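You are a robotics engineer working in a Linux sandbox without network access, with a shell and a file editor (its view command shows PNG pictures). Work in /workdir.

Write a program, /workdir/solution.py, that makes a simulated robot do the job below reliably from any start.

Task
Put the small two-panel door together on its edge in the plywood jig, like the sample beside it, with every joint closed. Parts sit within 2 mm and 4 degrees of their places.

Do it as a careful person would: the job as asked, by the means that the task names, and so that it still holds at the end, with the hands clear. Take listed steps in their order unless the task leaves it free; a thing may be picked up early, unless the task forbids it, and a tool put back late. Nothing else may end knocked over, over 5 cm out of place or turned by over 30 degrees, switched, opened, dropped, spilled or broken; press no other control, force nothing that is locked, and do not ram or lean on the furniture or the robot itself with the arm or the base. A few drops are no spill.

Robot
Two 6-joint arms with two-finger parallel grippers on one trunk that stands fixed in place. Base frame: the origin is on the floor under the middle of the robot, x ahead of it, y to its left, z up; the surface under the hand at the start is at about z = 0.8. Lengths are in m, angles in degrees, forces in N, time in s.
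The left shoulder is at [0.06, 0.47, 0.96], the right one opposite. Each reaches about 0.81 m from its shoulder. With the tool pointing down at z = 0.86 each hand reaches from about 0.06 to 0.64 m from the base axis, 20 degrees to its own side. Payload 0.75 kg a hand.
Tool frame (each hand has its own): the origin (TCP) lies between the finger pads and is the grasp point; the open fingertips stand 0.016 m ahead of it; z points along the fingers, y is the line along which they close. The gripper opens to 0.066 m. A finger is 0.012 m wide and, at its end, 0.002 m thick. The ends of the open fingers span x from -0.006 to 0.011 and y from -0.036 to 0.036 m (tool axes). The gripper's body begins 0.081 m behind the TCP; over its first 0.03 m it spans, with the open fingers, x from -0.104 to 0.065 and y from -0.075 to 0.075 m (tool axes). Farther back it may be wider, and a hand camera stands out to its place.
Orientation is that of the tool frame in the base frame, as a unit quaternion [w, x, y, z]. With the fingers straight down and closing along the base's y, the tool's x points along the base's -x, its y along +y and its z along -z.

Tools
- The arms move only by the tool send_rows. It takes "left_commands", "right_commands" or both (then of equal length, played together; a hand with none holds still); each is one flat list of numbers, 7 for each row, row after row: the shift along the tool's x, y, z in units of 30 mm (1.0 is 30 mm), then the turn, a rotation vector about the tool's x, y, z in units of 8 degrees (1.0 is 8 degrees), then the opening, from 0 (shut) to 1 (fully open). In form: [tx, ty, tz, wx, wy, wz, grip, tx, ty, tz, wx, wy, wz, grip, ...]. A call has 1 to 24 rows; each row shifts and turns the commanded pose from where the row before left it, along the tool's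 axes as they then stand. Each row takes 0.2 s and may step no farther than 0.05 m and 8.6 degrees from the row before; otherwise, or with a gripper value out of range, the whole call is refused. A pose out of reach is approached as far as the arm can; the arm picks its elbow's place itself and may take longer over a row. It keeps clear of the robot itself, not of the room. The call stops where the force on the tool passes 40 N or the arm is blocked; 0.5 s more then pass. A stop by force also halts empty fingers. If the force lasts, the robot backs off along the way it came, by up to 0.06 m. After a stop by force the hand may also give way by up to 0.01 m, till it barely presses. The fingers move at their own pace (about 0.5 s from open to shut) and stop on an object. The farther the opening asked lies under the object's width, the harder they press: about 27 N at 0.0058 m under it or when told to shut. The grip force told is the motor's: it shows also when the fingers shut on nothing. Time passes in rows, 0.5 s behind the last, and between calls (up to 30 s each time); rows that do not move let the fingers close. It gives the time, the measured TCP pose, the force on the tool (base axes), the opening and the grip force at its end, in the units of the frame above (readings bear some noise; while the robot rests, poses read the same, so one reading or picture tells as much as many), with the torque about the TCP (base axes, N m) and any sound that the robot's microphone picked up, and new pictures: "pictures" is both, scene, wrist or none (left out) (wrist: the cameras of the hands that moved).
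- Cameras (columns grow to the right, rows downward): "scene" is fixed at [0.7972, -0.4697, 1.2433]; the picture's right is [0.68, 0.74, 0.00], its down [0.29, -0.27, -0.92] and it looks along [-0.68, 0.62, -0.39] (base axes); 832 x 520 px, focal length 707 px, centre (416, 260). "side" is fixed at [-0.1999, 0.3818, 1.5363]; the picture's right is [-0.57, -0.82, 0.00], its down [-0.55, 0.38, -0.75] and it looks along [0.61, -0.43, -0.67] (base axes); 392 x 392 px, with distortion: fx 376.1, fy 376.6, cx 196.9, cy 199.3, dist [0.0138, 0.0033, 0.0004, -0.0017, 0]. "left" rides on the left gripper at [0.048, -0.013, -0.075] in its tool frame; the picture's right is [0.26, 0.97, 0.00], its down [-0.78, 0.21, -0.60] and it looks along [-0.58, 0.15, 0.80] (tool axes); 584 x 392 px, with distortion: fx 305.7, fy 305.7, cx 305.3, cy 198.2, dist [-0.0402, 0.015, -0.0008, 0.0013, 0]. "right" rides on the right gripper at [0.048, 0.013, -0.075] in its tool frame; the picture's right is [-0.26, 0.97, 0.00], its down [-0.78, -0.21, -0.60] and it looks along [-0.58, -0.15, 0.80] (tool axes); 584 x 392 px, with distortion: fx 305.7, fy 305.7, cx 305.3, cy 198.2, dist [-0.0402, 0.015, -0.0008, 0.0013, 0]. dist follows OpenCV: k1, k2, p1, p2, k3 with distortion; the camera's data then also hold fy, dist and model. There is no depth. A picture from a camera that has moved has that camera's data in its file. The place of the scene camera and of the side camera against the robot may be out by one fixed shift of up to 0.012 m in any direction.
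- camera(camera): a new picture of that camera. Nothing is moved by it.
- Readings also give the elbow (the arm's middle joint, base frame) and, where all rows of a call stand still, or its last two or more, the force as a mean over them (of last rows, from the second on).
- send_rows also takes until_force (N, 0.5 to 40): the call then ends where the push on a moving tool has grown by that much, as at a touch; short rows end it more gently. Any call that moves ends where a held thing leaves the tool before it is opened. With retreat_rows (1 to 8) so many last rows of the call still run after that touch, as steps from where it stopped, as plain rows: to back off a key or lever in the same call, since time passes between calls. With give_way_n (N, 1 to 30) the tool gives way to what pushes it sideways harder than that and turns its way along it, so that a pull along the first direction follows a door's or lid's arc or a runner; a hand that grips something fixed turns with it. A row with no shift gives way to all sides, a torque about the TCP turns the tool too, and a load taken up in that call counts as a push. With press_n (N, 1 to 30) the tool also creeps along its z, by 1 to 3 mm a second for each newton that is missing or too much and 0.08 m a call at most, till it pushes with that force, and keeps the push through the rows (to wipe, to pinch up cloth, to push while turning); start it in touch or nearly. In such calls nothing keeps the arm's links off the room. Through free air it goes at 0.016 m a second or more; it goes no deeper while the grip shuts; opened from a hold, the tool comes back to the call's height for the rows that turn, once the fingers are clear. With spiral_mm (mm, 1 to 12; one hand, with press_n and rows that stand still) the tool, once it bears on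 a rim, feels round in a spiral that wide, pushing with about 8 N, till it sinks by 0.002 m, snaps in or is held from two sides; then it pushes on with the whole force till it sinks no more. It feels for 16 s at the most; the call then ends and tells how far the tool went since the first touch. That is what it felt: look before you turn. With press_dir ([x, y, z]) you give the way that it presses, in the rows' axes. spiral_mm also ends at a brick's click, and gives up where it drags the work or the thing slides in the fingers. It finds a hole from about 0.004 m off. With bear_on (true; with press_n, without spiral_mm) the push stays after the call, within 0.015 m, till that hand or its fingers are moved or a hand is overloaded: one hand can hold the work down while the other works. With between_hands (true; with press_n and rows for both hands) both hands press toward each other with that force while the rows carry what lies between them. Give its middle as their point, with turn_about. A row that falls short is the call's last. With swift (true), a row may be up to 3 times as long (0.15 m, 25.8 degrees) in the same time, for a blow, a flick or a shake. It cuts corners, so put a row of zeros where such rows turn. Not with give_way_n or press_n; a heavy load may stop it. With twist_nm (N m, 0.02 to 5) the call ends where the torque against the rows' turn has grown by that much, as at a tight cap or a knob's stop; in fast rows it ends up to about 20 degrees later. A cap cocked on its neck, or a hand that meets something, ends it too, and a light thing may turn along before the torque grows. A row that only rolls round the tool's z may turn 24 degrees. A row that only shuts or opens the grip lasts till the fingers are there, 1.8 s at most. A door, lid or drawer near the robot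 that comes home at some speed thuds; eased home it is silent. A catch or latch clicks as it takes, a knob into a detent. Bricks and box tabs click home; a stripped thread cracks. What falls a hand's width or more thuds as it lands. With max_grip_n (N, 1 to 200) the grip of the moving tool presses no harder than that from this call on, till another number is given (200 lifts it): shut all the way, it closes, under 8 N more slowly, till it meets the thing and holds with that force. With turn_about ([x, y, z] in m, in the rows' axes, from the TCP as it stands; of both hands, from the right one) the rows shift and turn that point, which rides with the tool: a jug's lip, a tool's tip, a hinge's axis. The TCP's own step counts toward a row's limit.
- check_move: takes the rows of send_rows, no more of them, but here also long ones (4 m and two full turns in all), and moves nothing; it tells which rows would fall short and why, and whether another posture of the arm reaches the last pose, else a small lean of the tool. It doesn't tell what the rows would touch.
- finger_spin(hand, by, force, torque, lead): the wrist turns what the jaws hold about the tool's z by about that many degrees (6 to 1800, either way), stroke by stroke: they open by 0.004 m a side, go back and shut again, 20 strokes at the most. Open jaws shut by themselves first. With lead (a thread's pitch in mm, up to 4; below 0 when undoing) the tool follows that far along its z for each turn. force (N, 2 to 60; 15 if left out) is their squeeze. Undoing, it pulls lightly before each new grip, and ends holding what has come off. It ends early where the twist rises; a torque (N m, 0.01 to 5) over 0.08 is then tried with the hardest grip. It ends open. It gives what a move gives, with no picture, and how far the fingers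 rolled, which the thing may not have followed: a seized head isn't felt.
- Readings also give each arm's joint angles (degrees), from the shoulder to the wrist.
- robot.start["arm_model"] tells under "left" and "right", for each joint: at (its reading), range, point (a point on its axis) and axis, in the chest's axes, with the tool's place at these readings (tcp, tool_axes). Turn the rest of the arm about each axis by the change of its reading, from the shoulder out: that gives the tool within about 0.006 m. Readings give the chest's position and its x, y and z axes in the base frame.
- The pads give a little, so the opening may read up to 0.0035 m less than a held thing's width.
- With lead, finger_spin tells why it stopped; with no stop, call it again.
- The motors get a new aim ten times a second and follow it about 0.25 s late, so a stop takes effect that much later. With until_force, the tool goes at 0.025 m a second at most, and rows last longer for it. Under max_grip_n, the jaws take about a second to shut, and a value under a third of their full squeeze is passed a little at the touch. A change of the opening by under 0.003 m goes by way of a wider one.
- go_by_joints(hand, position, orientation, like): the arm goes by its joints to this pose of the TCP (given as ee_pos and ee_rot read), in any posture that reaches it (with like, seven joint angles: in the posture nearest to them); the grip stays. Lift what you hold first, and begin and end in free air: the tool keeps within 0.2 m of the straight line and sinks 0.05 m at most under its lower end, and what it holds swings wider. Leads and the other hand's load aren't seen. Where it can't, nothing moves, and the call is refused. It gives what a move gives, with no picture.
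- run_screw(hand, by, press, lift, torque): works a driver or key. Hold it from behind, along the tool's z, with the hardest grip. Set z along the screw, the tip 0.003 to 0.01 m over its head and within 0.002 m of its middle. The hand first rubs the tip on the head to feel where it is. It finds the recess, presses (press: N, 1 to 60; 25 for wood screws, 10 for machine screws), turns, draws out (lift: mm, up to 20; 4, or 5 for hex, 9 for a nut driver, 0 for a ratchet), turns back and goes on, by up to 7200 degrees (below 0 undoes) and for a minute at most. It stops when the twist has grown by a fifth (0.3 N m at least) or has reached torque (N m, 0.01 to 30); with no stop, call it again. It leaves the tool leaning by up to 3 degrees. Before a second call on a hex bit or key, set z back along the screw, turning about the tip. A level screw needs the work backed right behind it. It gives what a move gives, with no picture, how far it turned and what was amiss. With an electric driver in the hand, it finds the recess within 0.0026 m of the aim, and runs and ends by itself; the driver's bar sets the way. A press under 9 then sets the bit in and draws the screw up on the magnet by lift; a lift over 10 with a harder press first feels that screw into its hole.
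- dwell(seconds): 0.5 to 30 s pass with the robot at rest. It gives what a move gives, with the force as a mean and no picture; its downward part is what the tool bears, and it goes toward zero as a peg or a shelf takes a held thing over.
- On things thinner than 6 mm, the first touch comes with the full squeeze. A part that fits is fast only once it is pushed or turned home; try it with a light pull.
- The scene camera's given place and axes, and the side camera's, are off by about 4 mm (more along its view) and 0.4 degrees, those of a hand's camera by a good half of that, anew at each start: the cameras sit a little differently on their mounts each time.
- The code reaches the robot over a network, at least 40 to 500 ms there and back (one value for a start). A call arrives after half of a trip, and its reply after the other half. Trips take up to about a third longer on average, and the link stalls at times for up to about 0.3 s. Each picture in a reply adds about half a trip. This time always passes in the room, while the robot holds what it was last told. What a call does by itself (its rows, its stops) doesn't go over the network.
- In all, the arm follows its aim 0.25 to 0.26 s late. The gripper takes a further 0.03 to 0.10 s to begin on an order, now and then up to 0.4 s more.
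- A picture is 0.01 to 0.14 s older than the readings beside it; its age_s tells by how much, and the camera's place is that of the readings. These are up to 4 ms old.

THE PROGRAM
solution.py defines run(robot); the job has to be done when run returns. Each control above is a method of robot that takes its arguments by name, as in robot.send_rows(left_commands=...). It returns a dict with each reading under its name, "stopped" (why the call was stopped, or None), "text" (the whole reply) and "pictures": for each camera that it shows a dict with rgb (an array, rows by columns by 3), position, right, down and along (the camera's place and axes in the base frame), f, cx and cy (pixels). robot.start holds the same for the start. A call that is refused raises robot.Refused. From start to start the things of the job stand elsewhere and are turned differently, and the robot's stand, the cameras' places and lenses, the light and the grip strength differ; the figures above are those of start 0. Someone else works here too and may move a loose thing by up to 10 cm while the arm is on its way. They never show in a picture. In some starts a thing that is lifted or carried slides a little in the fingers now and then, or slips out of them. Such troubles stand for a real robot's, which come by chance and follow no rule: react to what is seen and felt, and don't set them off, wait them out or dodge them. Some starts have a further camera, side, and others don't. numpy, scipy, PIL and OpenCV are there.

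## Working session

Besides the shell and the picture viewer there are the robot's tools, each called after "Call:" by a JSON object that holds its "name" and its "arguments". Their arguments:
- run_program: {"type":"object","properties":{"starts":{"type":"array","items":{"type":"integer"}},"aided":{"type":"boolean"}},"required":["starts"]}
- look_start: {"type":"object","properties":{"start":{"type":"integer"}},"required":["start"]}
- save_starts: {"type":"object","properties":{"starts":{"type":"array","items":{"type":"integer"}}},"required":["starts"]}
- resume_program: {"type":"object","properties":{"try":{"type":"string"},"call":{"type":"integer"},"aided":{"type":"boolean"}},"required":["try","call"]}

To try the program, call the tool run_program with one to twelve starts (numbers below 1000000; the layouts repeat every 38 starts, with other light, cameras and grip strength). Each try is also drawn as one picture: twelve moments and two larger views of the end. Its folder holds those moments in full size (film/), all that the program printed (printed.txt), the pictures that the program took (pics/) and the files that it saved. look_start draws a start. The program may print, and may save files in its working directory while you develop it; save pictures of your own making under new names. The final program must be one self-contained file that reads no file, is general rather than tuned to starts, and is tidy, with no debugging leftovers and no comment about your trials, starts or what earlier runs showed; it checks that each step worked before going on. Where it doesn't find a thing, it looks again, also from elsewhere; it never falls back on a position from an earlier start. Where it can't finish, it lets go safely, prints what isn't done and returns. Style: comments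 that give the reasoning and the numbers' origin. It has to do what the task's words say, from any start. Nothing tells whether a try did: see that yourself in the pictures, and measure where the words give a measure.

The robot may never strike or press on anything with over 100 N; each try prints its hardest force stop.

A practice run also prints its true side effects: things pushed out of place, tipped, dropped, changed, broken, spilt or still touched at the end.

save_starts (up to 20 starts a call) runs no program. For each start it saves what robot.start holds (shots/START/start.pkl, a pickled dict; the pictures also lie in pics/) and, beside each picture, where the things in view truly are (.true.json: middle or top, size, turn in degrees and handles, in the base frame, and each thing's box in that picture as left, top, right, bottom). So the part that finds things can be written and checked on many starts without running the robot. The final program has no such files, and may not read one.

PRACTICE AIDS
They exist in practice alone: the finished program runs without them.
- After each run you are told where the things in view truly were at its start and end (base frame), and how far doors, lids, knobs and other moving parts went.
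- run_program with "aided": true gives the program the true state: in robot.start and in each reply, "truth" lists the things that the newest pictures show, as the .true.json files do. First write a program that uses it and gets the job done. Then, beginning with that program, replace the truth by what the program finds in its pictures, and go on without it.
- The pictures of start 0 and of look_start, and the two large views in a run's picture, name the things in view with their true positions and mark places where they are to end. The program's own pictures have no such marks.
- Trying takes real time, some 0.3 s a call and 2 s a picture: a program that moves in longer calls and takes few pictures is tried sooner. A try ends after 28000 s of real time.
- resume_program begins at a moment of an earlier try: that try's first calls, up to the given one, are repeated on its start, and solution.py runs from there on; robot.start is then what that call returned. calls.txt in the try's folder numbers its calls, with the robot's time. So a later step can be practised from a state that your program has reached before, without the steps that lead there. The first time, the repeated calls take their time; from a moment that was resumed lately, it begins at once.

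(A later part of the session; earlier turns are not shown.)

```bash
cd /workdir && cat src/p6_survey.py src/p7_detect.py; cat dev/mock2.py; cat dev/corner.py; cat dev_solution.py; cat ed.py
```

```text
# --------------------------------------------------------------------------------------
# Finding the fixtures, and looking the bench over
# --------------------------------------------------------------------------------------

# The work station in the jig's axes (x along the jig, to the robot's left; y towards the
# robot). The racks and the sample are fixed to it; where it stands is found at every start.
STATION = [("jig", JIG, np.eye(4)),
           ("panel rack", PANEL_RACK, pose(p=(0.25, 0.09, 0))),
           ("rail rack", RAIL_RACK, pose(rot(90 * DEG * EZ), (-0.235, 0.045, 0))),
           ("sample", SAMPLE, pose(p=(0.3, -0.045, 0)))]
# Other work lies round it: a wrapped board, a slat, and drawers and frames behind them.
OTHER_WORK = np.array([box((-231, 415), (-600, -102), (0, 31)), box((-785, -245), (-200, -120), (0, 34)),
                       box(2000, (-600, -235), (0, 150))])
# No loose part stands higher than a rail on end.
LOOSE_ROOM = np.array([box((-700, 450), (-250, 400), (-300, 140))])


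def find_station(cell, view):
    """Tries the station's outline all over the bench within the arms' reach."""
    jig = cell.fixtures[0]
    best, steps = np.array([0.45, 0, 90 * DEG]), np.array([6 * MM, 6 * MM, 3 * DEG])
    for counts, blur in (((30, 45, 3), 5), ((4, 4, 4), 2)):
        jig.put(pose(rot(best[2] * EZ), (*best[:2], BENCH)), np.array([0.015, 0.015, 0, 0, 0, 1.5 * DEG]))
        edges = [(thing, apply(thing.local if thing.parent else np.eye(4), thing.shape.points),
                  *view.outline(thing.shape, thing.T, cell.solids(), 18, whole=True)) for thing in cell.fixtures]
        local = np.concatenate([points[k] for _, points, k, *_ in edges])
        bins = direction_bin(np.concatenate([entry[-1] for entry in edges]))
        grid = best + steps * np.array(list(itertools.product(*[range(-n, n + 1) for n in counts])))
        scores = []
        for tries in np.array_split(grid, len(grid) // 500):
            T = pose(rot(tries[:, 2:] * EZ), np.c_[tries[:, :2], np.full(len(tries), BENCH)])
            seen, near = view.nearness(view.project(apply(T, local)), bins, blur)
            scores.append(np.where(seen, near, 0.3).sum(1))
        best, steps = grid[np.concatenate(scores).argmax()], steps / 3
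    jig.local = pose(rot(best[2] * EZ), (*best[:2], BENCH))
    return cell.match(view.camera, [(view, thing) for thing in cell.fixtures], 0.7) >= 0.7


def set_up(cell):
    flat = np.array([MM, MM, 0.2 * MM, 0, 0, 0.3 * DEG])
    for name, shape, T in STATION:
        thing = Thing(cell.belief, name, shape, T, flat)
        thing.parent = cell.fixtures[0] if cell.fixtures else None
        cell.fixtures.append(thing)
    if not find_station(cell, cell.view("scene", cell.robot.start["pictures"]["scene"])):
        # The hands may hide it; they go up and back, which needs no map, and look for it too.
        for arm in cell.arms:
            arm.follow([PARKED * arm.signs])
        if not any(find_station(cell, cell.snapshot(name)) for name in cell.cameras):
            raise Setback("the jig is not to be seen")
    cell.around.append(OTHER_WORK)


def survey(cell, plan):
    """Takes a picture for each (arm, target) from a new direction, and one of the whole scene.

    Each picture keeps a frame of its own for its camera, which later fits go on refining.
    """
    for arm in cell.arms:
        cell.park(arm)
    views, earlier = [], {arm: [arm.q] for arm in cell.arms}
    with cell.keeping_off(LOOSE_ROOM):
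        for arm, target in plan:
            cell.park(arm.mate)
            Q = cell.viewpoints(arm, target, 0.26, 0.36, 30 * MM)
            if not len(Q):
                continue
            toward = unit(target - (arm.pose_at(Q) @ arm.camera.local)[:, :3, 3])
            others = unit(target - np.array([view.T[:3, 3] for view in views] + [cell.scene.T[:3, 3]]))
            # New directions tell shapes apart, and new postures the joints' offsets.
            worth = np.arccos((toward @ others.T).max(1)).clip(0, 0.6) - 0.5 * toward[:, 2] \
                + 0.25 * np.linalg.norm(Q[:, None] - earlier[arm], axis=-1).min(1).clip(0, 1.3) \
                - 0.08 * np.abs(Q - arm.q).max(1)
            view, = cell.views(cell.travel(arm, Q[worth.argmax()], pictures="wrist"), 0.55)
            earlier[arm].append(arm.q)
            view.camera = cell.keep(view.camera)
            views.append(view)
        cell.park(arm)
    return views + [cell.snapshot("scene")]


def targets(cell, left, right):
    """A survey's plan from places for each hand, in the jig's axes and in millimetres."""
    return [(arm, apply(cell.fixtures[0].T, np.array([place]) * MM)[0])
            for arm, places in zip(cell.arms, (left, right)) for place in places]


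def whole_bench(cell):
    """All the places where parts usually lie, each hand from the jig on; then far-off known parts."""
    plan = targets(cell, [(60, 20, 20), (130, 70, 20), (100, 0, 20), (0, 90, 20)],
                   [(-60, 40, 20), (-20, 80, 20), (-190, 70, 20), (-280, 80, 20), (-300, 40, 20)])
    far = [part.T[:3, 3] for part in cell.parts
           if min(np.linalg.norm(part.T[:3, 3] - target) for _, target in plan) > 0.15]
    return plan + [(cell.left if target[1] > 0 else cell.right, target) for target in far[:3]]


def outskirts(cell):
    """Where a part may have been moved or fallen to: all round the usual places."""
    return targets(cell, [(260, 150, 20), (80, 190, 20), (130, -70, 20), (-20, -70, 20)],
                   [(-130, -70, 20), (-120, 190, 20), (-330, 170, 20), (-420, 30, 20)])


def round_the_door(cell):
    return targets(cell, [(50, 0, 110)], [(-50, 0, 110)])


# --------------------------------------------------------------------------------------
# Finding loose parts in whatever pose they lie
# --------------------------------------------------------------------------------------

VOXEL = 4 * MM


class Evidence:
    """What a set of views says about the places that known things neither fill nor hide."""

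    def __init__(self, cell, views, wood):
        self.views, solids = views, cell.solids()
        self.depths = []
        for view in views:
            grid = np.stack(np.meshgrid(*[np.arange(1.5, n + 2, 4) for n in view.size]), -1)
            self.depths.append(cast(view.T[:3, 3], view.rays(grid), solids)[0].reshape(grid.shape[:2]))
        # The hull: voxels that have the wood's colour from every side.
        self.low = np.array([0.17, cell.fixtures[0].T[1, 3] - 0.56, BENCH - VOXEL / 2])
        self.hull = np.full((130, 240, 38), -4, np.float32)
        k = np.argwhere(self.hull[1:-1, 1:-1, 1:-1]) + 1
        odds = np.zeros(len(k))
        for n, view in enumerate(views):
            X = self.low + k * VOXEL
            seen, index = self.sight(n, X, view.project(X))
            odds += seen * view.colour_odds(wood)[index]
            k, odds = k[odds > -1.9 - 0.5 * n], odds[odds > -1.9 - 0.5 * n]
        free = distance(self.low + k * VOXEL, solids + cell.furniture[:1], VOXEL) > -MM
        self.hull[tuple(k[free].T)] = odds[free]

    def sight(self, n, X, u):
        view = self.views[n]
        seen, index = view.pixel(u)
        ahead = X @ view.T[:3, 2] - view.T[:3, 3] @ view.T[:3, 2]
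        return seen & (ahead > 0.03) & (ahead < self.depths[n][index[0] // 4, index[1] // 4] + 3 * MM), index

    def filled(self, shape, T):
        """How far the shape at the poses T lies within the hull: 0 for wholly, else below."""
        k = np.clip((apply(T, shape.core) - self.low) / VOXEL + 0.5, 0, np.subtract(self.hull.shape, 1)).astype(int)
        return np.clip(self.hull[k[..., 0], k[..., 1], k[..., 2]] - 0.8, -3, 0).mean(-1)

    def edges(self, shape, T, blur):
        """How much nearer to like-running edges than by chance the shape's outline lies."""
        points, along, faces = shape.frame
        X, score = apply(T, points), np.zeros(len(T))
        ahead = X + along @ np.swapaxes(T[:, :3, :3], 1, 2) * MM
        for n, view in enumerate(self.views):
            if not view.pixel(view.project(X[::20]))[0].any():
                continue
            eye = apply(inverse(T), view.T[None, :3, 3])
            facing = [eye[:, 0] @ face.T > (points * face).sum(1) for face in faces]
            u = view.project(X)
            near = view.nearness(u, direction_bin((view.project(ahead) - u)[..., ::-1] * [1, -1]), blur)[1]
            # Edges between two lit faces of the same wood are faint, so they count half.
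            weight = (facing[0] ^ facing[1]) + 0.5 * (facing[0] & facing[1])
            score += (self.sight(n, X, u)[0] * weight * (near - 0.3)).sum(1)
        return score / len(points)

    def candidates(self, shape, rng):
        """Random poses in the hull, improved by annealing; the best of each cluster."""
        k = np.argwhere(self.hull > 0.9)
        if not len(k):
            return []
        # Parts lie on a face, or lean; any other pose is reached from those.
        count = 30000
        faces = CUBE[rng.integers(len(CUBE), size=count)]
        lean = rng.uniform(0, 50 * DEG, (count, 1)) * (rng.random((count, 1)) < 0.5)
        T = pose(rot(rng.uniform(0, 2 * np.pi, (count, 1)) * EZ) @ rot(lean * EX) @ faces,
                 self.low + (k[rng.integers(len(k), size=count)] + rng.uniform(-0.5, 0.5, (count, 3))) * VOXEL)
        sunk = apply(T, shape.corners)[..., 2].min(1) - BENCH
        T[:, 2, 3] -= np.where(sunk < 12 * MM, sunk, 0)
        T = T[np.argsort(-self.filled(shape, T))[:1500]]

        def worth(T, blur):
            return self.edges(shape, T, blur) + 1.5 * self.filled(shape, T)

        turn = 1 / np.sqrt((shape.half ** 2).sum() - shape.half ** 2)
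        for keep, size, blur in ((300, 5, 5), (150, 4, 4), (80, 3, 3), (40, 2, 2.2), (16, 1.2, 1.6)):
            score = worth(T, blur)
            best = spaced(T, score, shape, keep, 2.5 * size * MM)
            T, score = T[best], score[best]
            for _ in range(5):
                # Steps along and about the part's own axes, a few of them at a time.
                steps = rng.normal(size=(400 // keep + 1, len(T), 6)) * np.r_[1, 1, 1, turn] * size * MM
                steps *= rng.random(steps.shape) < 0.45
                tries = np.r_[T[None], T @ nudge(np.eye(4), steps)]
                scores = np.r_[score, worth(tries[1:].reshape(-1, 4, 4), blur)].reshape(-1, len(T))
                T, score = tries[scores.argmax(0), np.arange(len(T))], scores.max(0)
        return T[spaced(T, score, shape, 8, 8 * MM)]


def spaced(T, score, shape, count, apart):
    """The best poses that differ by more than `apart`, and crowd no place with all of them."""
    axes = T[:, :3, :3] * np.sqrt(shape.half)
    marks = np.c_[T[:, :3, 3], (axes @ np.swapaxes(axes, 1, 2)).reshape(-1, 9)]
    score, chosen = score.copy(), []
    while len(chosen) < count and np.isfinite(score.max()):
        chosen.append(score.argmax())
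        score[np.linalg.norm(marks - marks[chosen[-1]], axis=1) < apart] = -np.inf
        score[np.linalg.norm(marks[:, :3] - marks[chosen[-1], :3], axis=1) < 40 * MM] -= 2 / count
    return chosen


def confirm(cell, part, views):
    """Fits a lost part where it has been put on trial, and keeps it there if the views bear that out.

    Wrong poses can borrow the edges of other things; they then lack the colour, lie in those
    things, or float. No loose part has its lowest corner higher than a stile in the jig, and
    dark wood that stands close by the sample is one of that door's own panels.
    """
    saved, sample = cell.belief.save(), cell.fixtures[-1]
    cell.parts.append(part)
    share = cell.match(part, [(view, part) for view in views], 0)
    colour = cell.coloured(part, views, unseen=0)
    lowest = apply(part.T, part.shape.corners)[:, 2].min() - BENCH
    trace("candidate", part.name, share, colour, part.T[:3, 3] * 1000, lowest * 1000, distance(apply(part.T, part.shape.core), cell.solids(part)).min() * 1000, part.snug)
    if share > part.shape.least - 0.1 * (colour > 0.95) and colour > 0.8 \
            and (part.snug or -4 * MM < lowest < 50 * MM) \
            and (part.blank is not PANEL or distance(part.T[:3, 3], [sample.solid]) > 35 * MM) \
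            and distance(apply(part.T, part.shape.core), cell.solids(part)).min() > -MM:
        cell.lost.remove(part)
    else:
        cell.belief.restore(saved)
        cell.parts.remove(part)
        part.snug = False


def find_parts(cell, views):
    """Searches the views for the lost parts."""
    for shape in [STILE_BLANK, RAIL_BLANK, PANEL] * 3:
        if any(part.blank is shape for part in cell.lost):
            for T in Evidence(cell, views, shape.wood).candidates(shape, cell.rng):
                part = next((part for part in cell.lost if part.blank is shape), None)
                if part and distance(apply(T, shape.core), cell.solids()).min() > -3 * MM:
                    part.put(T, spread(2, 2))
                    confirm(cell, part, views)


def groove_marks(part, side):
    """Points along the middle of one of the part's two narrow sides, and along both its flanks."""
    across, along = (EZ, EX) if part.blank is STILE_BLANK else (EX, EZ)
    half = part.shape.bulk[0, 1]
    line = side * across * (half + 0.2 * MM) + np.linspace(-0.85, 0.85, 15)[:, None] * along * half
    return line + np.array([0, 6, -6])[:, None, None] * MM * EY


def weigh_grooves(cell, part, views):
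    """Adds to the log odds of a groove in each of the part's two narrow sides.

    From a width of 3 px on, a groove shows under 0.9 times as bright as its flanks. In the
    shade of a narrow gap it doesn't, so a side that faces something tells little. It may be
    as black as the robot; so whether it is in sight is told by its flanks' colour.
    """
    for (n, side), view in itertools.product(enumerate((1, -1)), views if part.blank is not PANEL else ()):
        X = apply(part.T, groove_marks(part, side))
        u = np.float32(view.project(X))
        light, warmth = (cv2.remap(image, u, None, cv2.INTER_LINEAR) for image in (view.light, view.warmth))
        seen = (warmth[1:] > 0.52).all(0) & in_sight(view.T[:3, 3], X, cell.solids() + view.robot_solids).all(0)
        if seen.sum() >= 4:
            width = np.abs((u[1] - u[2]) @ (unit(u[0, -1] - u[0, 0])[::-1] * [1, -1]))[seen].mean() / 2
            ratio = np.median((light[0] / (light[1:].min(0) + 1))[seen])
            before = X[0, seen] + unit(X[0].mean(0) - part.T[:3, 3]) * 10 * MM
            room = (distance(before, cell.obstacles(part)[1:]) > 5 * MM).mean()
            trace("groove", part, side, view.name, float(width), float(ratio), room, seen.sum())
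            odds = np.clip((0.9 - ratio) * 25, -0.5 - 2 * room, 3) * np.clip(0.8 * (width - 2.5), 0, 2) * (ratio < 1.3)
            part.grooves[n] = np.clip(part.grooves[n] + odds, -8, 8)


def sort_parts(cell):
    """Gives stiles and rails their likeliest kinds, with the groove on their plus side.

    Of the three rails one has two grooves, which may settle what the others are.
    """
    parts = [part for part in cell.parts + cell.lost if part.blank is not PANEL]
    crossness = np.array([np.exp(-np.logaddexp(*-part.grooves)) * (part.blank is RAIL_BLANK) for part in parts])
    for part, cross in zip(parts, crossness / crossness.sum()):
        if part in cell.lost:
            continue
        if part.grooves[1] > part.grooves[0]:
            part.local = part.local @ pose(rot(np.pi * (EX if part.blank is STILE_BLANK else EZ)))
            part.grooves = part.grooves[::-1]
        part.kind = STILE if part.blank is STILE_BLANK else \
            CROSS_RAIL if part is parts[crossness.argmax()] else END_RAIL
        chance = cross if part.kind is CROSS_RAIL else (1 - cross) / (1 + np.exp(-np.ptp(part.grooves)))
        part.shape = part.kind if chance > 0.99 else part.blank
"""Planning test from the true layouts, no vision: python mock2.py N... [-v] [-dP drop chance per carry] [-mP move chance] [-far]"""
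import os,json,glob; os.environ['OPENBLAS_NUM_THREADS']='1'
from dev import *
from stub import Stub
watchdog(3000)
def opt(k): return float(([a[2:] for a in sys.argv if a.startswith('-'+k) and a[2:3].isdigit()]+[0])[0])
V_='-v' in sys.argv; PD,PM=opt('d'),opt('m')
def fmt(w):
    if isinstance(w,Thing): return w.name+'%d'%(w.span.start//6)
    if isinstance(w,list): return '['+' '.join(fmt(x) for x in w)+']'
    return '%.2f'%w if isinstance(w,float) else str(w)
LOG=[]
def tr(*a):
    if a[0] in('plan','deliver','SETBACK','DROP'): LOG.append('   '+' '.join(map(fmt,a)))
lib.trace=tr; lib.print=lambda *a:0
Cell.views=lambda s,r,least=0:[]; Cell.track=lambda *a,**k:True; Cell.still_there=lambda *a:True; Insertion.doubt=lambda s:0.0001
def read(s,reply,_r=Arm.read):
    _r(s,reply)
    if s.gap<1e-4: s.gap=getattr(s,'w',0)
Arm.read=read
_c=lib.close_on
def scatter(cell,part,at,sigma):
    for _ in range(3000):
        faces=CUBE[np.abs(CUBE[:,2,1])>.5] if RN.random()<.75 or part.shape is PANEL else CUBE[np.abs(CUBE[:,2,part.shape.half.argmax()])<.5]
        d=part.T[:3,part.shape.half.argmax()] if part.shape is not PANEL else RN.normal(size=3); F=faces[RN.integers(len(faces))]; e=F[:,part.shape.half.argmax()]
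        T=pose(rot((np.arctan2(d[1],d[0])-np.arctan2(e[1],e[0])+RN.normal(0,.4))*EZ)@F,at+RN.normal(0,sigma,3)); T[2,3]+=BENCH-apply(T,part.shape.corners)[:,2].min(); sigma*=1.003
        if distance(apply(T,part.shape.skin),cell.obstacles(part)[1:]).min()>MM and cell.inland(apply(T,part.shape.corners)).min()>0:
            part.put(T,spread(0,0)); part.snug=False; tr('DROP',part,((inverse(cell.fixtures[0].T)@T)[:3,3]*1000).round(),(inverse(cell.fixtures[0].T)@T)[:3,part.shape.half.argmax()].round(2)); return
def close_on(cell,arm,part,G,w):
    if not part.snug and part.parent is None and RN.random()<PM: scatter(cell,part,part.T[:3,3],.05); raise Setback('moved')
    arm.w=(.013 if part.shape is PANEL else w)-.0007; _c(cell,arm,part,G,w)
lib.close_on=close_on
_t=Cell.travel
def travel(s,arm,goal,*a,**k):
    p=arm.load; p0=p and p.T[:3,3]; o=_t(s,arm,goal,*a,**k)
    if p and (p.shape is PANEL and not any('DROP' in l for l in LOG) if '-P' in sys.argv else p.shape is not PANEL or '-p' in sys.argv) and RN.random()<PD:
        arm.load=None; at=p.T[:3,3]+(RN.random()*(p0-p.T[:3,3]) if p.shape is PANEL else 0); p.attach(None); scatter(s,p,at,.03); raise Setback('dropped')
    return o
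Cell.travel=travel
lib.SAG*=0; lib.FRICTION*=0
def survey(cell,plan):
    for a in cell.arms: cell.park(a)
    return []
lib.survey=survey
def truth(n):
    seen=[]
    for f in sorted(glob.glob(f'/workdir/shots/{n}/pics/*.true.json')):
        d=json.load(open(f)); d=d if isinstance(d,list) else d.get('things',d)
        for t in d:
            if t['name'] in KIND and not any(t['name']==u['name'] and t['centre']==u['centre'] for u in seen): seen.append(t)
    return seen
for n in [int(a) for a in sys.argv[1:] if a[0]!='-']:
    RN=np.random.default_rng(n); LOG.clear(); r=Stub(n%38); j=Job(r); c=j.cell; ts=truth(n%38)
    x,y,_=[t for t in ts if t['name']=='sample door'][0]['centre']; J=pose(rot(90*DEG*EZ),(x-.045,y-.3,.8))
    c.fixtures=[Thing(c.belief,nm,s,J@T,spread(0,0)) for nm,s,T in STATION]; c.around.append(OTHER_WORK)
    for a in c.arms: a.guess_aim(spread(0,0)); a.doubt*=0
    for t in ts:
        if t['name']=='sample door': continue
        nm=t['name'].split()[-1]; p=Thing(c.belief,nm,{'stile':STILE_BLANK,'rail':RAIL_BLANK,'panel':PANEL}[nm],tpose(t),spread(0,0)); c.parts.append(p)
        p.snug=nm=='panel'; p.grooves=np.array([9.,9. if t['name']=='cross rail' else -9.])
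    if len(c.parts)<7: print(n,'incomplete truth'); continue
    sort_parts(c); t0=time.process_time(); j.work(); j.finish()
    print('start',n,'OK' if len(j.seated)==7 else 'FAILED','calls',r.n,'t %.0f cpu %.0f'%(r.t,time.process_time()-t0),'picks',sum('plan' in l for l in LOG),'drags',sum('drag' in l for l in LOG),'drops',sum('DROP' in l for l in LOG),'setbacks',sum('SETBACK' in l for l in LOG),flush=True)
    if '-P' in sys.argv: k=[i for i,l in enumerate(LOG) if 'DROP' in l]; print('\n'.join([l for l in LOG[(k+[999])[0]:] if 'deliver' not in l and 'dropped' not in l][:7]))
    elif V_ or len(j.seated)<7: print('\n'.join([l for l in LOG if V_ or 'deliver' not in l][-60:]))
"""corner.py mode first last: can a fallen stile or rail be got at, with the door partly built?"""
import os,json,glob; os.environ['OPENBLAS_NUM_THREADS']='1'
from dev import *
from stub import Stub
watchdog(1500)
def scene(n):
    RN=np.random.default_rng(n); r=Stub(n%38); j=Job(r); c=j.cell
    J=pose(rot(90*DEG*EZ),(RN.choice([.4,.45,.5]),RN.choice([-.08,-.03,.02,.07]),.8))
    c.fixtures=[Thing(c.belief,nm,s,J@T,spread(0,0)) for nm,s,T in STATION]; c.around.append(OTHER_WORK)
    top=n%2; seats=SEATS[:6] if top else [SEATS[0]]+[s for s in SEATS[1:4] if RN.random()<.4][:2]+[FAR_SLOT,NEAR_SLOT]
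    for s in seats:
        p=Thing(c.belief,s.name,s.kind,j.place_of(s),spread(0,0)); p.snug=True; c.parts.append(p)
    part=Thing(c.belief,'stile' if top else 'rail',STILE if top else END_RAIL,np.eye(4),spread(0,0)); c.parts.append(part)
    k=part.shape.half.argmax(); faces=CUBE[np.abs(CUBE[:,2,k])<.5]
    for _ in range(5000):
        F=faces[RN.integers(len(faces))]; e=F[:,k]
        T=J@pose(rot((-np.arctan2(e[1],e[0])+RN.normal(0,.3 if top else .7))*EZ)@F,(RN.normal(0,.06 if top else .1),RN.uniform(-.1,-.03 if n%4<3 else .1),0)); T[2,3]+=BENCH-apply(T,part.shape.corners)[:,2].min()
        if distance(apply(T,skin(part.shape.bulk,4*MM)),c.obstacles(part)[1:]).min()>0: break
    part.put(T,spread(0,0)); return j,c,part,J
if __name__=='__main__':
  modes=sys.argv[1].split(',')
  for n in range(int(sys.argv[2]),int(sys.argv[3])):
    j,c,part,J=scene(n); L=inverse(J)@part.T; k=part.shape.half.argmax(); out=''
    if in_reach(c,part): out='in reach'
    else:
        out='len2 ' if in_reach(c,part,2) else ''
        for m in modes:
            if hasattr(lib,'DRAGS'): lib.DRAGS={'nips':lambda p,r:lib.nips(p.kind),'press':lib.presses}[m]
            t0=time.process_time(); plan=drag_plan(c,part)
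            out+=' | %s %s (%.0fs)'%(m,'NONE' if not plan else '%s %s'%(plan[0].side,(J[:3,:3].T@plan[-1]*1000)[:2].round()),time.process_time()-t0)
    print(n,part.name,'jig',J[:2,3],'built',len(c.parts)-1,'at',(L[:3,3]*1000).round(),'dir %.0f'%np.degrees(np.arctan(L[1,k]/L[0,k])),out,flush=True)
import sys; sys.path.insert(0,'/workdir/dev')
import wrap
def run(robot): wrap.run(robot,1700)
def sub(f,*pairs):
    f='/workdir/src/'+[n for n in __import__('os').listdir('/workdir/src') if n.startswith(f)][0]; s=open(f).read()
    for a,b in zip(pairs[::2],pairs[1::2]):
        if isinstance(a,tuple):
            assert s.count(a[0])==1,(a[0],s.count(a[0])); i=s.index(a[0]); j=s.index(a[1],i) if a[1] else len(s); s=s[:i]+b+s[j:]
        else:
            assert s.count(a)==1,(a,s.count(a)); s=s.replace(a,b)
    open(f,'w').write(s)
```

```bash
cd /workdir && cat src/p1_geometry.py src/p2_body.py
```

```text
"""Puts the small two-panel door together on its edge in the plywood jig.

The order follows from the joints: the bottom stile into the jig, the three rails into its
mortises, the two panels down the rails' grooves, and the top stile onto the tenons.

The joints have half a millimetre of play, while the arms' readings are out by millimetres and
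degrees. So the known shapes of the fixtures and parts are fitted to the edges in every picture,
and one Kalman filter keeps the poses of all things, cameras and arms consistent with them.
Each step is checked by the fingers' gap, the arm's height and new pictures. When a check fails,
the robot frees its hands, looks the bench over again and goes on from what it finds there.
"""

import collections
import contextlib
import functools
import itertools

import cv2
import numpy as np
from scipy.spatial.transform import Rotation

MM = 0.001
DEG = np.pi / 180
BENCH = 0.8
EX, EY, EZ = np.eye(3)


class Setback(Exception):
    """A step did not work out; the job looks at things afresh and tries again."""


# --------------------------------------------------------------------------------------
# Poses (4 x 4 matrices; most helpers also take stacks of them)
# --------------------------------------------------------------------------------------

def unit(v):
    return v / np.maximum(np.linalg.norm(v, axis=-1, keepdims=True), 1e-12)


def skew(v):
    return np.cross(np.eye(3), np.asarray(v, float)[..., None, :])


def rot(vector):
    angle = np.linalg.norm(vector, axis=-1)[..., None, None]
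    k = skew(unit(np.asarray(vector, float)))
    return np.eye(3) + np.sin(angle) * k + (1 - np.cos(angle)) * (k @ k)


def pose(R=np.eye(3), p=(0, 0, 0)):
    T = np.zeros(np.broadcast_shapes(np.shape(R)[:-2], np.shape(p)[:-1]) + (4, 4))
    T[..., :3, :3], T[..., :3, 3], T[..., 3, 3] = R, p, 1
    return T


def inverse(T):
    back = np.swapaxes(T[..., :3, :3], -1, -2)
    return pose(back, -(back @ T[..., :3, 3:])[..., 0])


def apply(T, points):
    return points @ np.swapaxes(T[..., :3, :3], -1, -2) + T[..., None, :3, 3]


def moved(T, shift):
    return pose(T[..., :3, :3], T[..., :3, 3] + shift)


def backed(T, length):
    return moved(T, -length * T[..., :3, 2])


def nudge(T, step):
    """Shifts T by step[:3] and turns it about its own origin by step[3:]."""
    return pose(rot(step[..., 3:]) @ T[..., :3, :3], T[..., :3, 3] + step[..., :3])


def step_to(T, goal):
    """The step that nudges T onto goal."""
    turn = Rotation.from_matrix(goal[:3, :3] @ T[:3, :3].T).as_rotvec()
    return np.r_[goal[:3, 3] - T[:3, 3], turn]


def lever(arm):
    """How a point at `arm` from a frame's origin shifts with that frame's step (3 x 6)."""
    return np.concatenate([np.broadcast_to(np.eye(3), np.shape(arm) + (3,)), -skew(arm)], -1)


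def spread(mm, degrees):
    return np.r_[np.ones(3) * mm * MM, np.ones(3) * degrees * DEG]


def box(x, y, z):
    """Low and high corner in metres from three sizes (centred) or ranges in millimetres."""
    return np.array([(-v / 2, v / 2) if np.isscalar(v) else v for v in (x, y, z)], float).T * MM


def skin(boxes, pitch):
    """Points on the faces of boxes, at most `pitch` apart."""
    points = []
    for low, high in boxes:
        axes = [np.linspace(a, b, int(np.ceil((b - a) / pitch)) + 1) for a, b in zip(low, high)]
        grid = np.stack(np.meshgrid(*axes), -1).reshape(-1, 3)
        points.append(grid[((grid == low) | (grid == high)).any(1)])
    return np.concatenate(points)


def distance(points, solids, cap=50 * MM):
    """Signed distance of points to the nearest of solids (pairs of boxes and pose), up to cap."""
    flat = np.float32(points).reshape(-1, 3).T.copy()
    nearest = np.full(flat.shape[1], cap, np.float32)
    for boxes, T in solids:
        low, high = boxes[:, 0].min(0), boxes[:, 1].max(0)
        middle, reach = T[:3, :3] @ (high + low) / 2 + T[:3, 3], np.abs(T[:3, :3]) @ (high - low) / 2
        k = np.flatnonzero((np.abs(flat - np.float32(middle)[:, None])
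                            < np.float32(reach + cap)[:, None]).all(0))
        local = np.float32(T[:3, :3].T) @ (flat[:, k] - np.float32(T[:3, 3:]))
        for low, high in np.float32(boxes) if len(k) else ():
            out = np.maximum(low[:, None] - local, local - high[:, None])
            gap = np.sqrt((np.maximum(out, 0) ** 2).sum(0)) + np.minimum(out.max(0), 0)
            nearest[k] = np.minimum(nearest[k], gap)
    return nearest.reshape(np.shape(points)[:-1])


def grown(solids, margin):
    return [(boxes + [[-margin], [margin]], T) for boxes, T in solids]


def cast(eye, rays, solids):
    """For rays eye + t * ray: the t at which each first meets a solid, and which one."""
    depth, which = np.full(len(rays), np.inf), np.full(len(rays), -1)

    def entry(origin, slope, low, high):
        a, b = (low - origin)[:, None] * slope, (high - origin)[:, None] * slope
        near, far = np.minimum(a, b).max(0), np.maximum(a, b).min(0)
        return np.where((near < far) & (near > 0), near, np.inf)

    for n, (boxes, T) in enumerate(solids):
        origin, slope = (eye - T[:3, 3]) @ T[:3, :3], 1 / (T[:3, :3].T @ rays.T + 1e-12)
        low, high = boxes[:, 0].min(0), boxes[:, 1].max(0)
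        within = ((low < origin) & (origin < high)).all()
        k = np.flatnonzero(within | (entry(origin, slope, low, high) < depth))
        if len(k):
            t = np.min([entry(origin, slope[:, k], *b) for b in boxes], 0)
            nearer = t < depth[k]
            depth[k[nearer]], which[k[nearer]] = t[nearer], n
    return depth, which


def in_sight(eye, X, solids):
    return (cast(eye, X.reshape(-1, 3) - eye, solids)[0] > 1).reshape(X.shape[:-1])


# --------------------------------------------------------------------------------------
# The shapes of the parts and fixtures
# --------------------------------------------------------------------------------------

class Shape:
    """Boxes minus holes, with sample points every 1.5 mm along all outer edges.

    Rounded edges show `ease` mm inside the sharp ones.
    """

    def __init__(self, wood, solids, holes=(), ease=0.0):
        self.wood, self.ease, self.bulk = wood, ease * MM, np.array(solids)
        # The share of its edges that a true fit finds at the least; those of walnut are faint.
        self.least = 0.55 if wood == "walnut" else 0.7
        self.half = np.abs(self.bulk).max((0, 1))
        self.skin = skin(solids, 12 * MM)
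        self.corners = skin(solids, 1.0)
        self.core = skin(self.bulk + [[2 * MM], [-2 * MM]], 30 * MM)
        cuts = [np.unique(np.round([b[:, k] for b in [*solids, *holes]], 7)) for k in range(3)]
        cells = np.stack(np.meshgrid(*[(c[1:] + c[:-1]) / 2 for c in cuts], indexing="ij"), -1)
        full = np.zeros(cells.shape[:3], bool)
        for group, value in ((solids, True), (holes, False)):
            for low, high in group:
                full[((cells > low) & (cells < high)).all(-1)] = value
        self.boxes = np.array(list(self._merge(cuts, full)))
        rows = np.array(list(self._edges(cuts, full)))
        points, self.along, self.face_a, self.face_b = np.split(rows[:, :12], 4, 1)
        self.points = points - self.ease * (self.face_a + self.face_b)
        self.edge, self.rank = rows[:, 12:14].T.astype(int)
        self.to_corner = rows[:, 14]
        # A few points on every edge, for trying many poses at once.
        count = np.bincount(self.edge)[self.edge]
        few = (self.rank % 16 == 8) | ((self.rank == 0) & (count >= 8) & (count <= 18))
        self.frame = self.points[few], self.along[few], (self.face_a[few], self.face_b[few])

    @staticmethod
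    def _merge(cuts, full):
        """Covers the full cells with few boxes, each grown as far as it goes."""
        todo = full.copy()
        while todo.any():
            low = np.argwhere(todo)[0]
            high = low + 1
            for k, (end, way) in itertools.product(range(3), ((high, 1), (low, -1))):
                while low[k] >= 0 and high[k] <= full.shape[k] \
                        and full[tuple(map(slice, low, high))].all():
                    end[k] += way
                end[k] -= way
            todo[tuple(map(slice, low, high))] = False
            yield [[cuts[k][end[k]] for k in range(3)] for end in (low, high)]

    @staticmethod
    def _edges(cuts, full):
        """An outer edge runs where just one of the four cells round a grid line is full."""
        axes, padded, number = np.eye(3), np.pad(full, 1), 0
        for k, a, b in ((0, 1, 2), (1, 2, 0), (2, 0, 1)):
            for i, j, c in itertools.product(range(len(cuts[a])), range(len(cuts[b])), range(4)):
                four = padded.transpose(a, b, k)[i:i + 2, j:j + 2].reshape(4, -1)
                ends = np.flatnonzero(np.diff(np.int8(four[c] & (four.sum(0) == 1))))
                for start, stop in cuts[k][ends].reshape(-1, 2):
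                    count, number = int((stop - start) / (1.5 * MM)), number + 1
                    for n in range(count):
                        s = (stop - start) * (n + 0.5) / count
                        point = axes[a] * cuts[a][i] + axes[b] * cuts[b][j] + axes[k] * (start + s)
                        yield [*point, *axes[k], *axes[a] * (1 - 2 * (c // 2)),
                               *axes[b] * (1 - 2 * (c % 2)), number, n - count // 2,
                               min(s, stop - start - s)]


# Sizes in mm, measured from the hand cameras' pictures to about 0.2 mm. Every part's axes
# are those it has in the door: x along the stiles, y through the door, z up. The grooves
# are 6.4 wide for tenons and panel tongues of about 5.3, which leaves half a millimetre a side.
GROOVE = 6.4
STILE = Shape("maple", [box(260, 18, 35)],
              [box(244.4, GROOVE, (9.3, 17.5))]
              + [box(x, GROOVE, (-2.5, 17.5)) for x in ((-122.2, -102.8), 18.6, (102.8, 122.2))])
END_RAIL = Shape("maple", [box(35, 18, 100), box(18.4, 5.2, 138)],
                 [box((9.2, 17.5), GROOVE, 100)], ease=0.35)
CROSS_RAIL = Shape("maple", [box(34, 18, 100), box(17.6, 5.2, 138)],
                   [box(x, GROOVE, 100) for x in ((8.8, 17), (-17, -8.8))], ease=0.35)
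PANEL = Shape("walnut", [box(93, 5.3, 115), box(68.5, 13, 90.5)], ease=0.3)
JIG = Shape("ply", [box(296, 67.4, (0, 27.6))], [box(261.6, 20, (12, 27.6))], ease=0.15)
PANEL_RACK = Shape("ply", [box(125, 100, (0, 35.8))],
                   [box(96.3, y, (4, 35.8)) for y in ((-35.2, -20.8), (20.8, 35.2))], ease=0.15)
RAIL_RACK = Shape("ply", [box(170, 60, (0, 23.8))],
                  [box((x - 3.8, x + 3.8), 21, (4, 23.8)) for x in (-58, 0, 58)], ease=0.15)
SAMPLE = Shape("maple", [box(260, 18, (12, 182))],
               [box(x, y, (47, 147)) for x in ((-95, -17), (17, 95)) for y in ((-9, -3), (3, 9))],
               ease=0.1)
# Until it is seen where their grooves are, parts are fitted without them.
STILE_BLANK = Shape("maple", STILE.bulk)
RAIL_BLANK = Shape("maple", (END_RAIL.bulk + CROSS_RAIL.bulk) / 2, ease=0.35)

# The turns that leave a cube, and those that leave a part, looking the same.
CUBE = Rotation.create_group("O").as_matrix()
HALF_TURNS = pose(rot(np.pi * np.eye(4, 3, -1)))
SYMMETRIES = {STILE: HALF_TURNS[[0, 3]], END_RAIL: HALF_TURNS[:2], CROSS_RAIL: HALF_TURNS, PANEL: HALF_TURNS}


def trace(*words):
    pass


# --------------------------------------------------------------------------------------
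# The arm's kinematics and outline
# --------------------------------------------------------------------------------------

# From robot.start["arm_model"]: upper arm (with its crank), forearm, wrist centre to TCP.
# Both arms are described with the right one's joint signs, from the shoulder.
UPPER, CRANK, FOREARM, HAND = 0.30585, 11.227 * DEG, 0.3, 0.2
TOOL_AT_ZERO = rot(90 * DEG * EY)
# Joint ranges less a margin; the elbow stays bent and the wrist off its singular straight.
JOINT_RANGE = np.array([[-165, -90, 26, -165, 14, -168], [165, 66, 168, 165, 121, 168]]) * DEG


def links(q):
    """Elbow, wrist centre, tool pose and joint axes for joint angles q (..., 6)."""
    def turn(axis, angle):
        return rot(angle[..., None] * axis)

    waist = turn(EZ, q[..., 0])
    elbow = (waist @ turn(EY, q[..., 1] + CRANK))[..., 2] * UPPER
    forearm = waist @ turn(EY, q[..., 1] + q[..., 2] - 90 * DEG)
    wrist = elbow + forearm[..., 0] * FOREARM
    hand = forearm @ turn(EX, q[..., 3]) @ turn(EY, q[..., 4])
    tool = pose(hand @ turn(EX, q[..., 5]) @ TOOL_AT_ZERO, wrist + hand[..., 0] * HAND)
    axes = [waist[..., 2], waist[..., 1], waist[..., 1], forearm[..., 0], hand[..., 1], hand[..., 0]]
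    return elbow, wrist, tool, axes


def forward(q):
    return links(q)[2]


def jacobian(q):
    elbow, wrist, tool, axes = links(q)
    arms = tool[:3, 3] - np.array([0 * elbow, 0 * elbow, elbow, wrist, wrist, wrist])
    return np.c_[np.cross(axes, arms), axes].T


def joints_for(T):
    """Joint angles for tool poses; beyond its reach the arm comes out straight."""
    wrist = T[..., :3, 3] - T[..., :3, 2] * HAND
    waist, out = np.arctan2(wrist[..., 1], wrist[..., 0]), np.hypot(wrist[..., 0], wrist[..., 1])
    cosine = ((wrist * wrist).sum(-1) - UPPER ** 2 - FOREARM ** 2) / (2 * UPPER * FOREARM)
    bend = np.arccos(np.clip(cosine, -1, 1))
    lean = np.arctan2(out, wrist[..., 2]) \
        - np.arctan2(FOREARM * np.sin(bend), UPPER + FOREARM * np.cos(bend))
    forearm = rot(waist[..., None] * EZ) @ rot((lean + bend - 90 * DEG)[..., None] * EY)
    M = np.swapaxes(forearm, -1, -2) @ T[..., :3, :3] @ TOOL_AT_ZERO.T
    return np.stack([waist, lean - CRANK, bend + CRANK, np.arctan2(M[..., 1, 0], -M[..., 2, 0]),
                     np.arccos(np.clip(M[..., 0, 0], -1, 1)),
                     np.arctan2(M[..., 0, 1], M[..., 0, 2])], -1)


def leeway(q):
    """How far the joints are from their ranges' ends, and the wrist from its singular place over the waist."""
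    out = UPPER * np.sin(q[..., 1] + CRANK) + FOREARM * np.sin(q[..., 1] + q[..., 2])
    return np.minimum(np.minimum(q - JOINT_RANGE[0], JOINT_RANGE[1] - q).min(-1), (out - 70 * MM) / UPPER)


OPEN = 66 * MM
# The gripper's outline in tool axes (mm), from the task's figures and side-on pictures of it.
# A finger's cross-sections: z, x from and to, and y from and to beyond half the opening.
FINGER = np.array([[16, -3, 8, 0, 2.5], [11, -5, 10, 0.4, 4.5], [5, -7, 12, 0.9, 7],
                   [-3, -10, 15, 1.5, 10], [-13, -14, 18, 2.3, 14], [-27, -20, 24, 3.4, 20],
                   [-44, -28, 30, 4.8, 26], [-58, -24, 24, 6, 27], [-75, -21, 21, 6, 27]]) * MM
# The fingers' rail, the motor, the housing on -x, the hand camera on +x and the wrist.
HOUSING = np.array([box((-37, 21), 152, (-98, -74)), box((-39, 20), 64, (-145, -98)),
                    box((-113, -39), 54, (-138, -92)), box((21, 65), 50, (-94, -70)),
                    box(60, 60, (-200, -145))])
HOUSING_SKIN = skin(HOUSING, 26 * MM)
LINK_RADIUS = 42 * MM


def finger_points(gap):
    return np.array([(x, side * (gap / 2 + y), z) for z, x0, x1, y0, y1 in FINGER
                     for x in (x0, (x0 + x1) / 2, x1) for y in (y0, y1) for side in (1, -1)])


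def gripper_points(gap):
    return np.r_[finger_points(gap), HOUSING_SKIN]


def gripper_boxes(gap):
    boxes = list(HOUSING)
    for (a, b), side in itertools.product(zip(FINGER, FINGER[1:]), (1, -1)):
        _, x0, x1, y0, y1 = (a + b) / 2
        inner, outer = side * (gap / 2 + y0), side * (gap / 2 + y1)
        boxes.append([[x0, min(inner, outer), b[0]], [x1, max(inner, outer), a[0]]])
    return np.array(boxes)
```

```bash
cd /workdir && cat dev/wrap.py lg.sh finalize.py
```

```text
"""Runs the job with logging, overlays, a record of replies and a watchdog."""
import os; os.environ['OPENBLAS_NUM_THREADS']='1'
import shutil, traceback
from dev import *
S=dict(job=None,robot=None,n=0,draw=True)
def fmt(w):
    if isinstance(w,Thing): return '%s#%d'%(w.name,w.span.start//6)
    if isinstance(w,list): return '['+' '.join(fmt(x) for x in w)+']'
    return '%.2f'%w if isinstance(w,float) else str(w)
def in_jig(T): return inverse(S['job'].cell.fixtures[0].T)@T
NAMES={'stile':('door stile',),'rail':('end rail','cross rail'),'panel':('raised panel',)}
def where(part):
    T=in_jig(part.T); r=S['robot']; out='at %s rv %s'%(T[:3,3]*1000,Rotation.from_matrix(T[:3,:3]).as_rotvec()/DEG)
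    ts=[t for t in (r.last.get('truth') or []) if t['name'] in NAMES[part.name]]
    if ts and S.get('jig') is not None:
        P=[(inverse(S['jig'])@tpose(t)) for t in ts]; k=np.argmin([np.linalg.norm(p[:3,3]-T[:3,3]) for p in P])
        out+=' ERR %s true yaw %s tilt %s est tilt %.1f'%((T[:3,3]-P[k][:3,3])*1000,ts[k]['yaw'],ts[k]['tilt'],np.degrees(np.arccos(np.clip(T[2,2],-1,1))))
    return out
def groove_truth(part,side):
    ts=[t for t in (S['robot'].last.get('truth') or []) if t['name'] in NAMES[part.name]]
    if not ts or S.get('jig') is None: return ''
    T=S['jig']@in_jig(part.T); t=min(ts,key=lambda t:np.linalg.norm(T[:3,3]-t['centre']))
    return 'TRUE %s yaw %s tilt %s axis %s'%(t['name'],t['yaw'],t['tilt'],side*T[:3,2 if part.name=='stile' else 0])
def tr(*a):
    r=S['robot']; extra=''
    if a[0]=='track': a=(a[0],a[1],'/'.join('%.2f'%v for v in a[2]),'' if a[3] else 'LOST','col',float(a[4]))
    if a[0]=='candidate' and a[2]<.55 or a[0]=='located' and a[3]==20: return
    if a[0]=='groove': extra=groove_truth(a[1],a[2])
    if a[0] in('track','placed'): extra=where([w for w in a if isinstance(w,Thing)][0])
    if a[0]=='stock': extra=''.join('\n      %s %s %s %s'%(fmt(p),[k for k,v in vars(lib).items() if v is p.kind][0]+'?'*(p.kind is not p.shape),getattr(p,'grooves',''),where(p)) for p in a[1])
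    log('%3d %5.0f'%(r.n,r.last.get('t',0)),*map(fmt,a),extra)
class Recorder:
    def __init__(s,robot):
        s.robot,s.start,s.Refused,s.n,s.last=robot,robot.start,robot.Refused,0,robot.start; s.keep('start',{},robot.start)
    def keep(s,name,kw,o):
        if S.get('replay'): return
        o=dict(o,pictures={k:{a:b for a,b in p.items() if a!='rgb'} for k,p in (o.get('pictures') or {}).items()})
        pickle.dump((name,kw,o),open('rec.pkl','ab'))
    def __getattr__(s,name):
        def f(**kw):
            o=getattr(s.robot,name)(**kw); s.n+=1; s.keep(name,kw,o); s.last=dict(o,t=o.get('t',s.last.get('t',0)),truth=o.get('truth') or (None if o.get('pictures') else s.last.get('truth')))
            if o.get('stopped'): tr('STOPPED',o['stopped'],o['text'][:300].replace('\n',' | '))
            elif 'thud' in o['text'] or 'sound' in o['text']: tr('SOUND',[l for l in o['text'].split('\n') if 'thud' in l or 'sound' in l])
            return o
        return f
def hook():
    lib.trace=tr
    _v=Cell.view
    def view(s,name,picture):
        v=_v(s,name,picture); v.rgb=picture['rgb']; v.name=name; v.n=S['robot'].n; return v
    Cell.view=view
    _t=Cell.track
    def track(s,part,views,*a,**k):
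        o=_t(s,part,views,*a,**k)
        if S['draw'] and len(views)<4:
            os.makedirs('ov',exist_ok=True)
            for v in views: cv2.imwrite('ov/%03d_%s.jpg'%(v.n,v.name),draw(v,v.rgb,s.fixtures+s.parts,2,hidden=False),[cv2.IMWRITE_JPEG_QUALITY,85])
        return o
    Cell.track=track
    _i=Job.__init__
    def init(s,robot): S['job']=s; _i(s,robot)
    Job.__init__=init
def far_first():
    _b=Job.best_start
    def best_start(s,part,seat,lenient):
        o=_b(s,part,seat,lenient)
        if seat is SEATS[0] and abs(in_jig(part.T)[1,3])<.1: o=(o[0]+30,*o[1:])
        return o
    Job.best_start=best_start
def start_number(): return int(os.getcwd().split('start')[-1])
def run(robot,limit=1500):
    if not S.get('replay'): watchdog(limit); shutil.copy('/workdir/dev/lib.py','lib_used.py')
    S['robot']=robot=Recorder(robot); hook(); t0=time.process_time()
    tj=[t for t in robot.start.get('truth') or [] if t['name']=='sample door']
    if tj: S['jig']=pose(rot(90*DEG*EZ),(tj[0]['centre'][0]-.045,tj[0]['centre'][1]-.3,.8))
    try: lib.run(robot)
    except Exception: log(traceback.format_exc()); raise
    finally: tr('END cpu',time.process_time()-t0)
def drop_panel(which):
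    """Lets the which-th carried panel fall somewhere along a travel."""
    rn=np.random.default_rng(start_number()); _t=Cell.travel; st=dict(seen=[],done=False,bad=0)
    def travel(s,arm,goal,margin=25*MM,pictures=None):
        p=arm.load
        if p and p.shape is PANEL and not st['done']:
            if p not in st['seen']: st['seen'].append(p)
            path=s.route(arm,goal,margin) if len(st['seen'])==which else None
            if path is not None:
                st['done']=True; path=np.array([arm.q,*path]); f=rn.uniform(.15,.95)*(len(path)-1); k=int(f)
                arm.follow([*path[1:k+1],path[k]+(f-k)*(path[k+1]-path[k])]); tr('plan DROP',in_jig(p.T)[:3,3]*1000)
                try: arm.set_fingers(30*MM)
                except Setback: pass
                arm.set_fingers(0); raise Setback('dropped on purpose')
        return _t(s,arm,goal,margin,pictures)
    Cell.travel=travel
    _w=lib.withdraw
    def withdraw(cell):
        _w(cell); st['bad']+=st['done']
        if st['bad']>4: Job.next_step=lambda s:False
    lib.withdraw=withdraw
def drop_behind(stage,which):
    """Lets the which-th part of that stage fall behind its seat."""
    rn=np.random.default_rng(start_number()); _r=Insertion.run; st=dict(seen=[],done=False)
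    def run(s,begun):
        if s.seat.stage==stage and s.seat in SEATS and not st['done'] and not begun:
            if s.part not in st['seen']: st['seen'].append(s.part)
            if len(st['seen'])>=which:
                c,arm=s.cell,s.arm; c.park(arm.mate)
                for k in range(60):
                    off=c.fixtures[0].T[:3,:3]@np.array([rn.uniform(-50,50),-rn.uniform(65-k*.7,75-k*.7),0])*MM
                    q=arm.reading_for(s.tool_at(s.seat.levels[0]+16*MM-(rn.uniform(0,.06) if stage==3 else 0),off))
                    if leeway(q)>0 and arm.clearance(q,arm.points(),c.obstacles(s.part))>8*MM:
                        st['done']=True; c.travel(arm,q); tr('plan DROP',s.part,in_jig(s.part.T)[:3,3]*1000)
                        try: arm.set_fingers(arm.gap+12*MM)
                        except Setback: pass
                        arm.set_fingers(0); raise Setback('dropped on purpose')
        return _r(s,begun)
    Insertion.run=run
#!/bin/bash
# lg.sh RUNDIR [from to] : key lines, or all lines in a range of calls
if [ -n "$2" ]; then awk -v a=$2 -v b=$3 '{if ($1+0>0) n=$1+0} (n>=a && n<=b)' runs/$1/log.txt | grep -v " groove " | sed 's/  */ /g; s/true yaw/yaw/; s/est tilt/est/' | cut -c1-190
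else grep -E " plan |RELEARNT|SETBACK|STOPPED|SOUND|END cpu|WATCH|Error|Refused|LOST" runs/$1/log.txt | sed 's/  */ /g' | cut -c1-160 | awk '{k=$0; sub(/^ *[0-9]+ +[0-9]+/,"",k); if(k!=p) print; p=k}'; fi
"""finalize.py [out] -> the self-contained program: src without its trace lines"""
import glob,re,sys,ast
src=''.join(open(f).read() for f in sorted(glob.glob('/workdir/src/p*.py')))
src=src.replace('\n\ndef trace(*words):\n    pass\n','')
src=''.join(l for l in src.splitlines(True) if not re.match(r'\s*trace\(',l))
assert 'trace' not in src
tree=ast.parse(src)
# unused names
names=[n.id for n in ast.walk(tree) if isinstance(n,ast.Name) and isinstance(n.ctx,ast.Load)]+[n.attr for n in ast.walk(tree) if isinstance(n,ast.Attribute) and isinstance(n.ctx,ast.Load)]
for n in ast.walk(tree):
    if isinstance(n,(ast.FunctionDef,ast.ClassDef)) and n.name not in names and not n.name.startswith('__') and n.name!='run': print('unused def',n.name)
    if isinstance(n,ast.Name) and isinstance(n.ctx,ast.Store) and n.id not in names and n.id!='_': print('unused name',n.id,n.lineno)
    if isinstance(n,ast.Attribute) and isinstance(n.ctx,ast.Store) and n.attr not in names: print('unused attr',n.attr,n.lineno)
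    if isinstance(n,ast.FunctionDef):
        loads={m.id for m in ast.walk(n) if isinstance(m,ast.Name) and isinstance(m.ctx,ast.Load)}
        for m in ast.walk(n):
            if isinstance(m,ast.Name) and isinstance(m.ctx,ast.Store) and m.id not in loads and m.id!='_': print('unused local',n.name,m.id)
        for a in n.args.args:
            if a.arg not in loads and a.arg!='self': print('unused arg',n.name,a.arg)
print(len(src.splitlines()),'lines, longest',max(map(len,src.splitlines())))
open(sys.argv[1] if len(sys.argv)>1 else '/workdir/solution.py','w').write(src)
```

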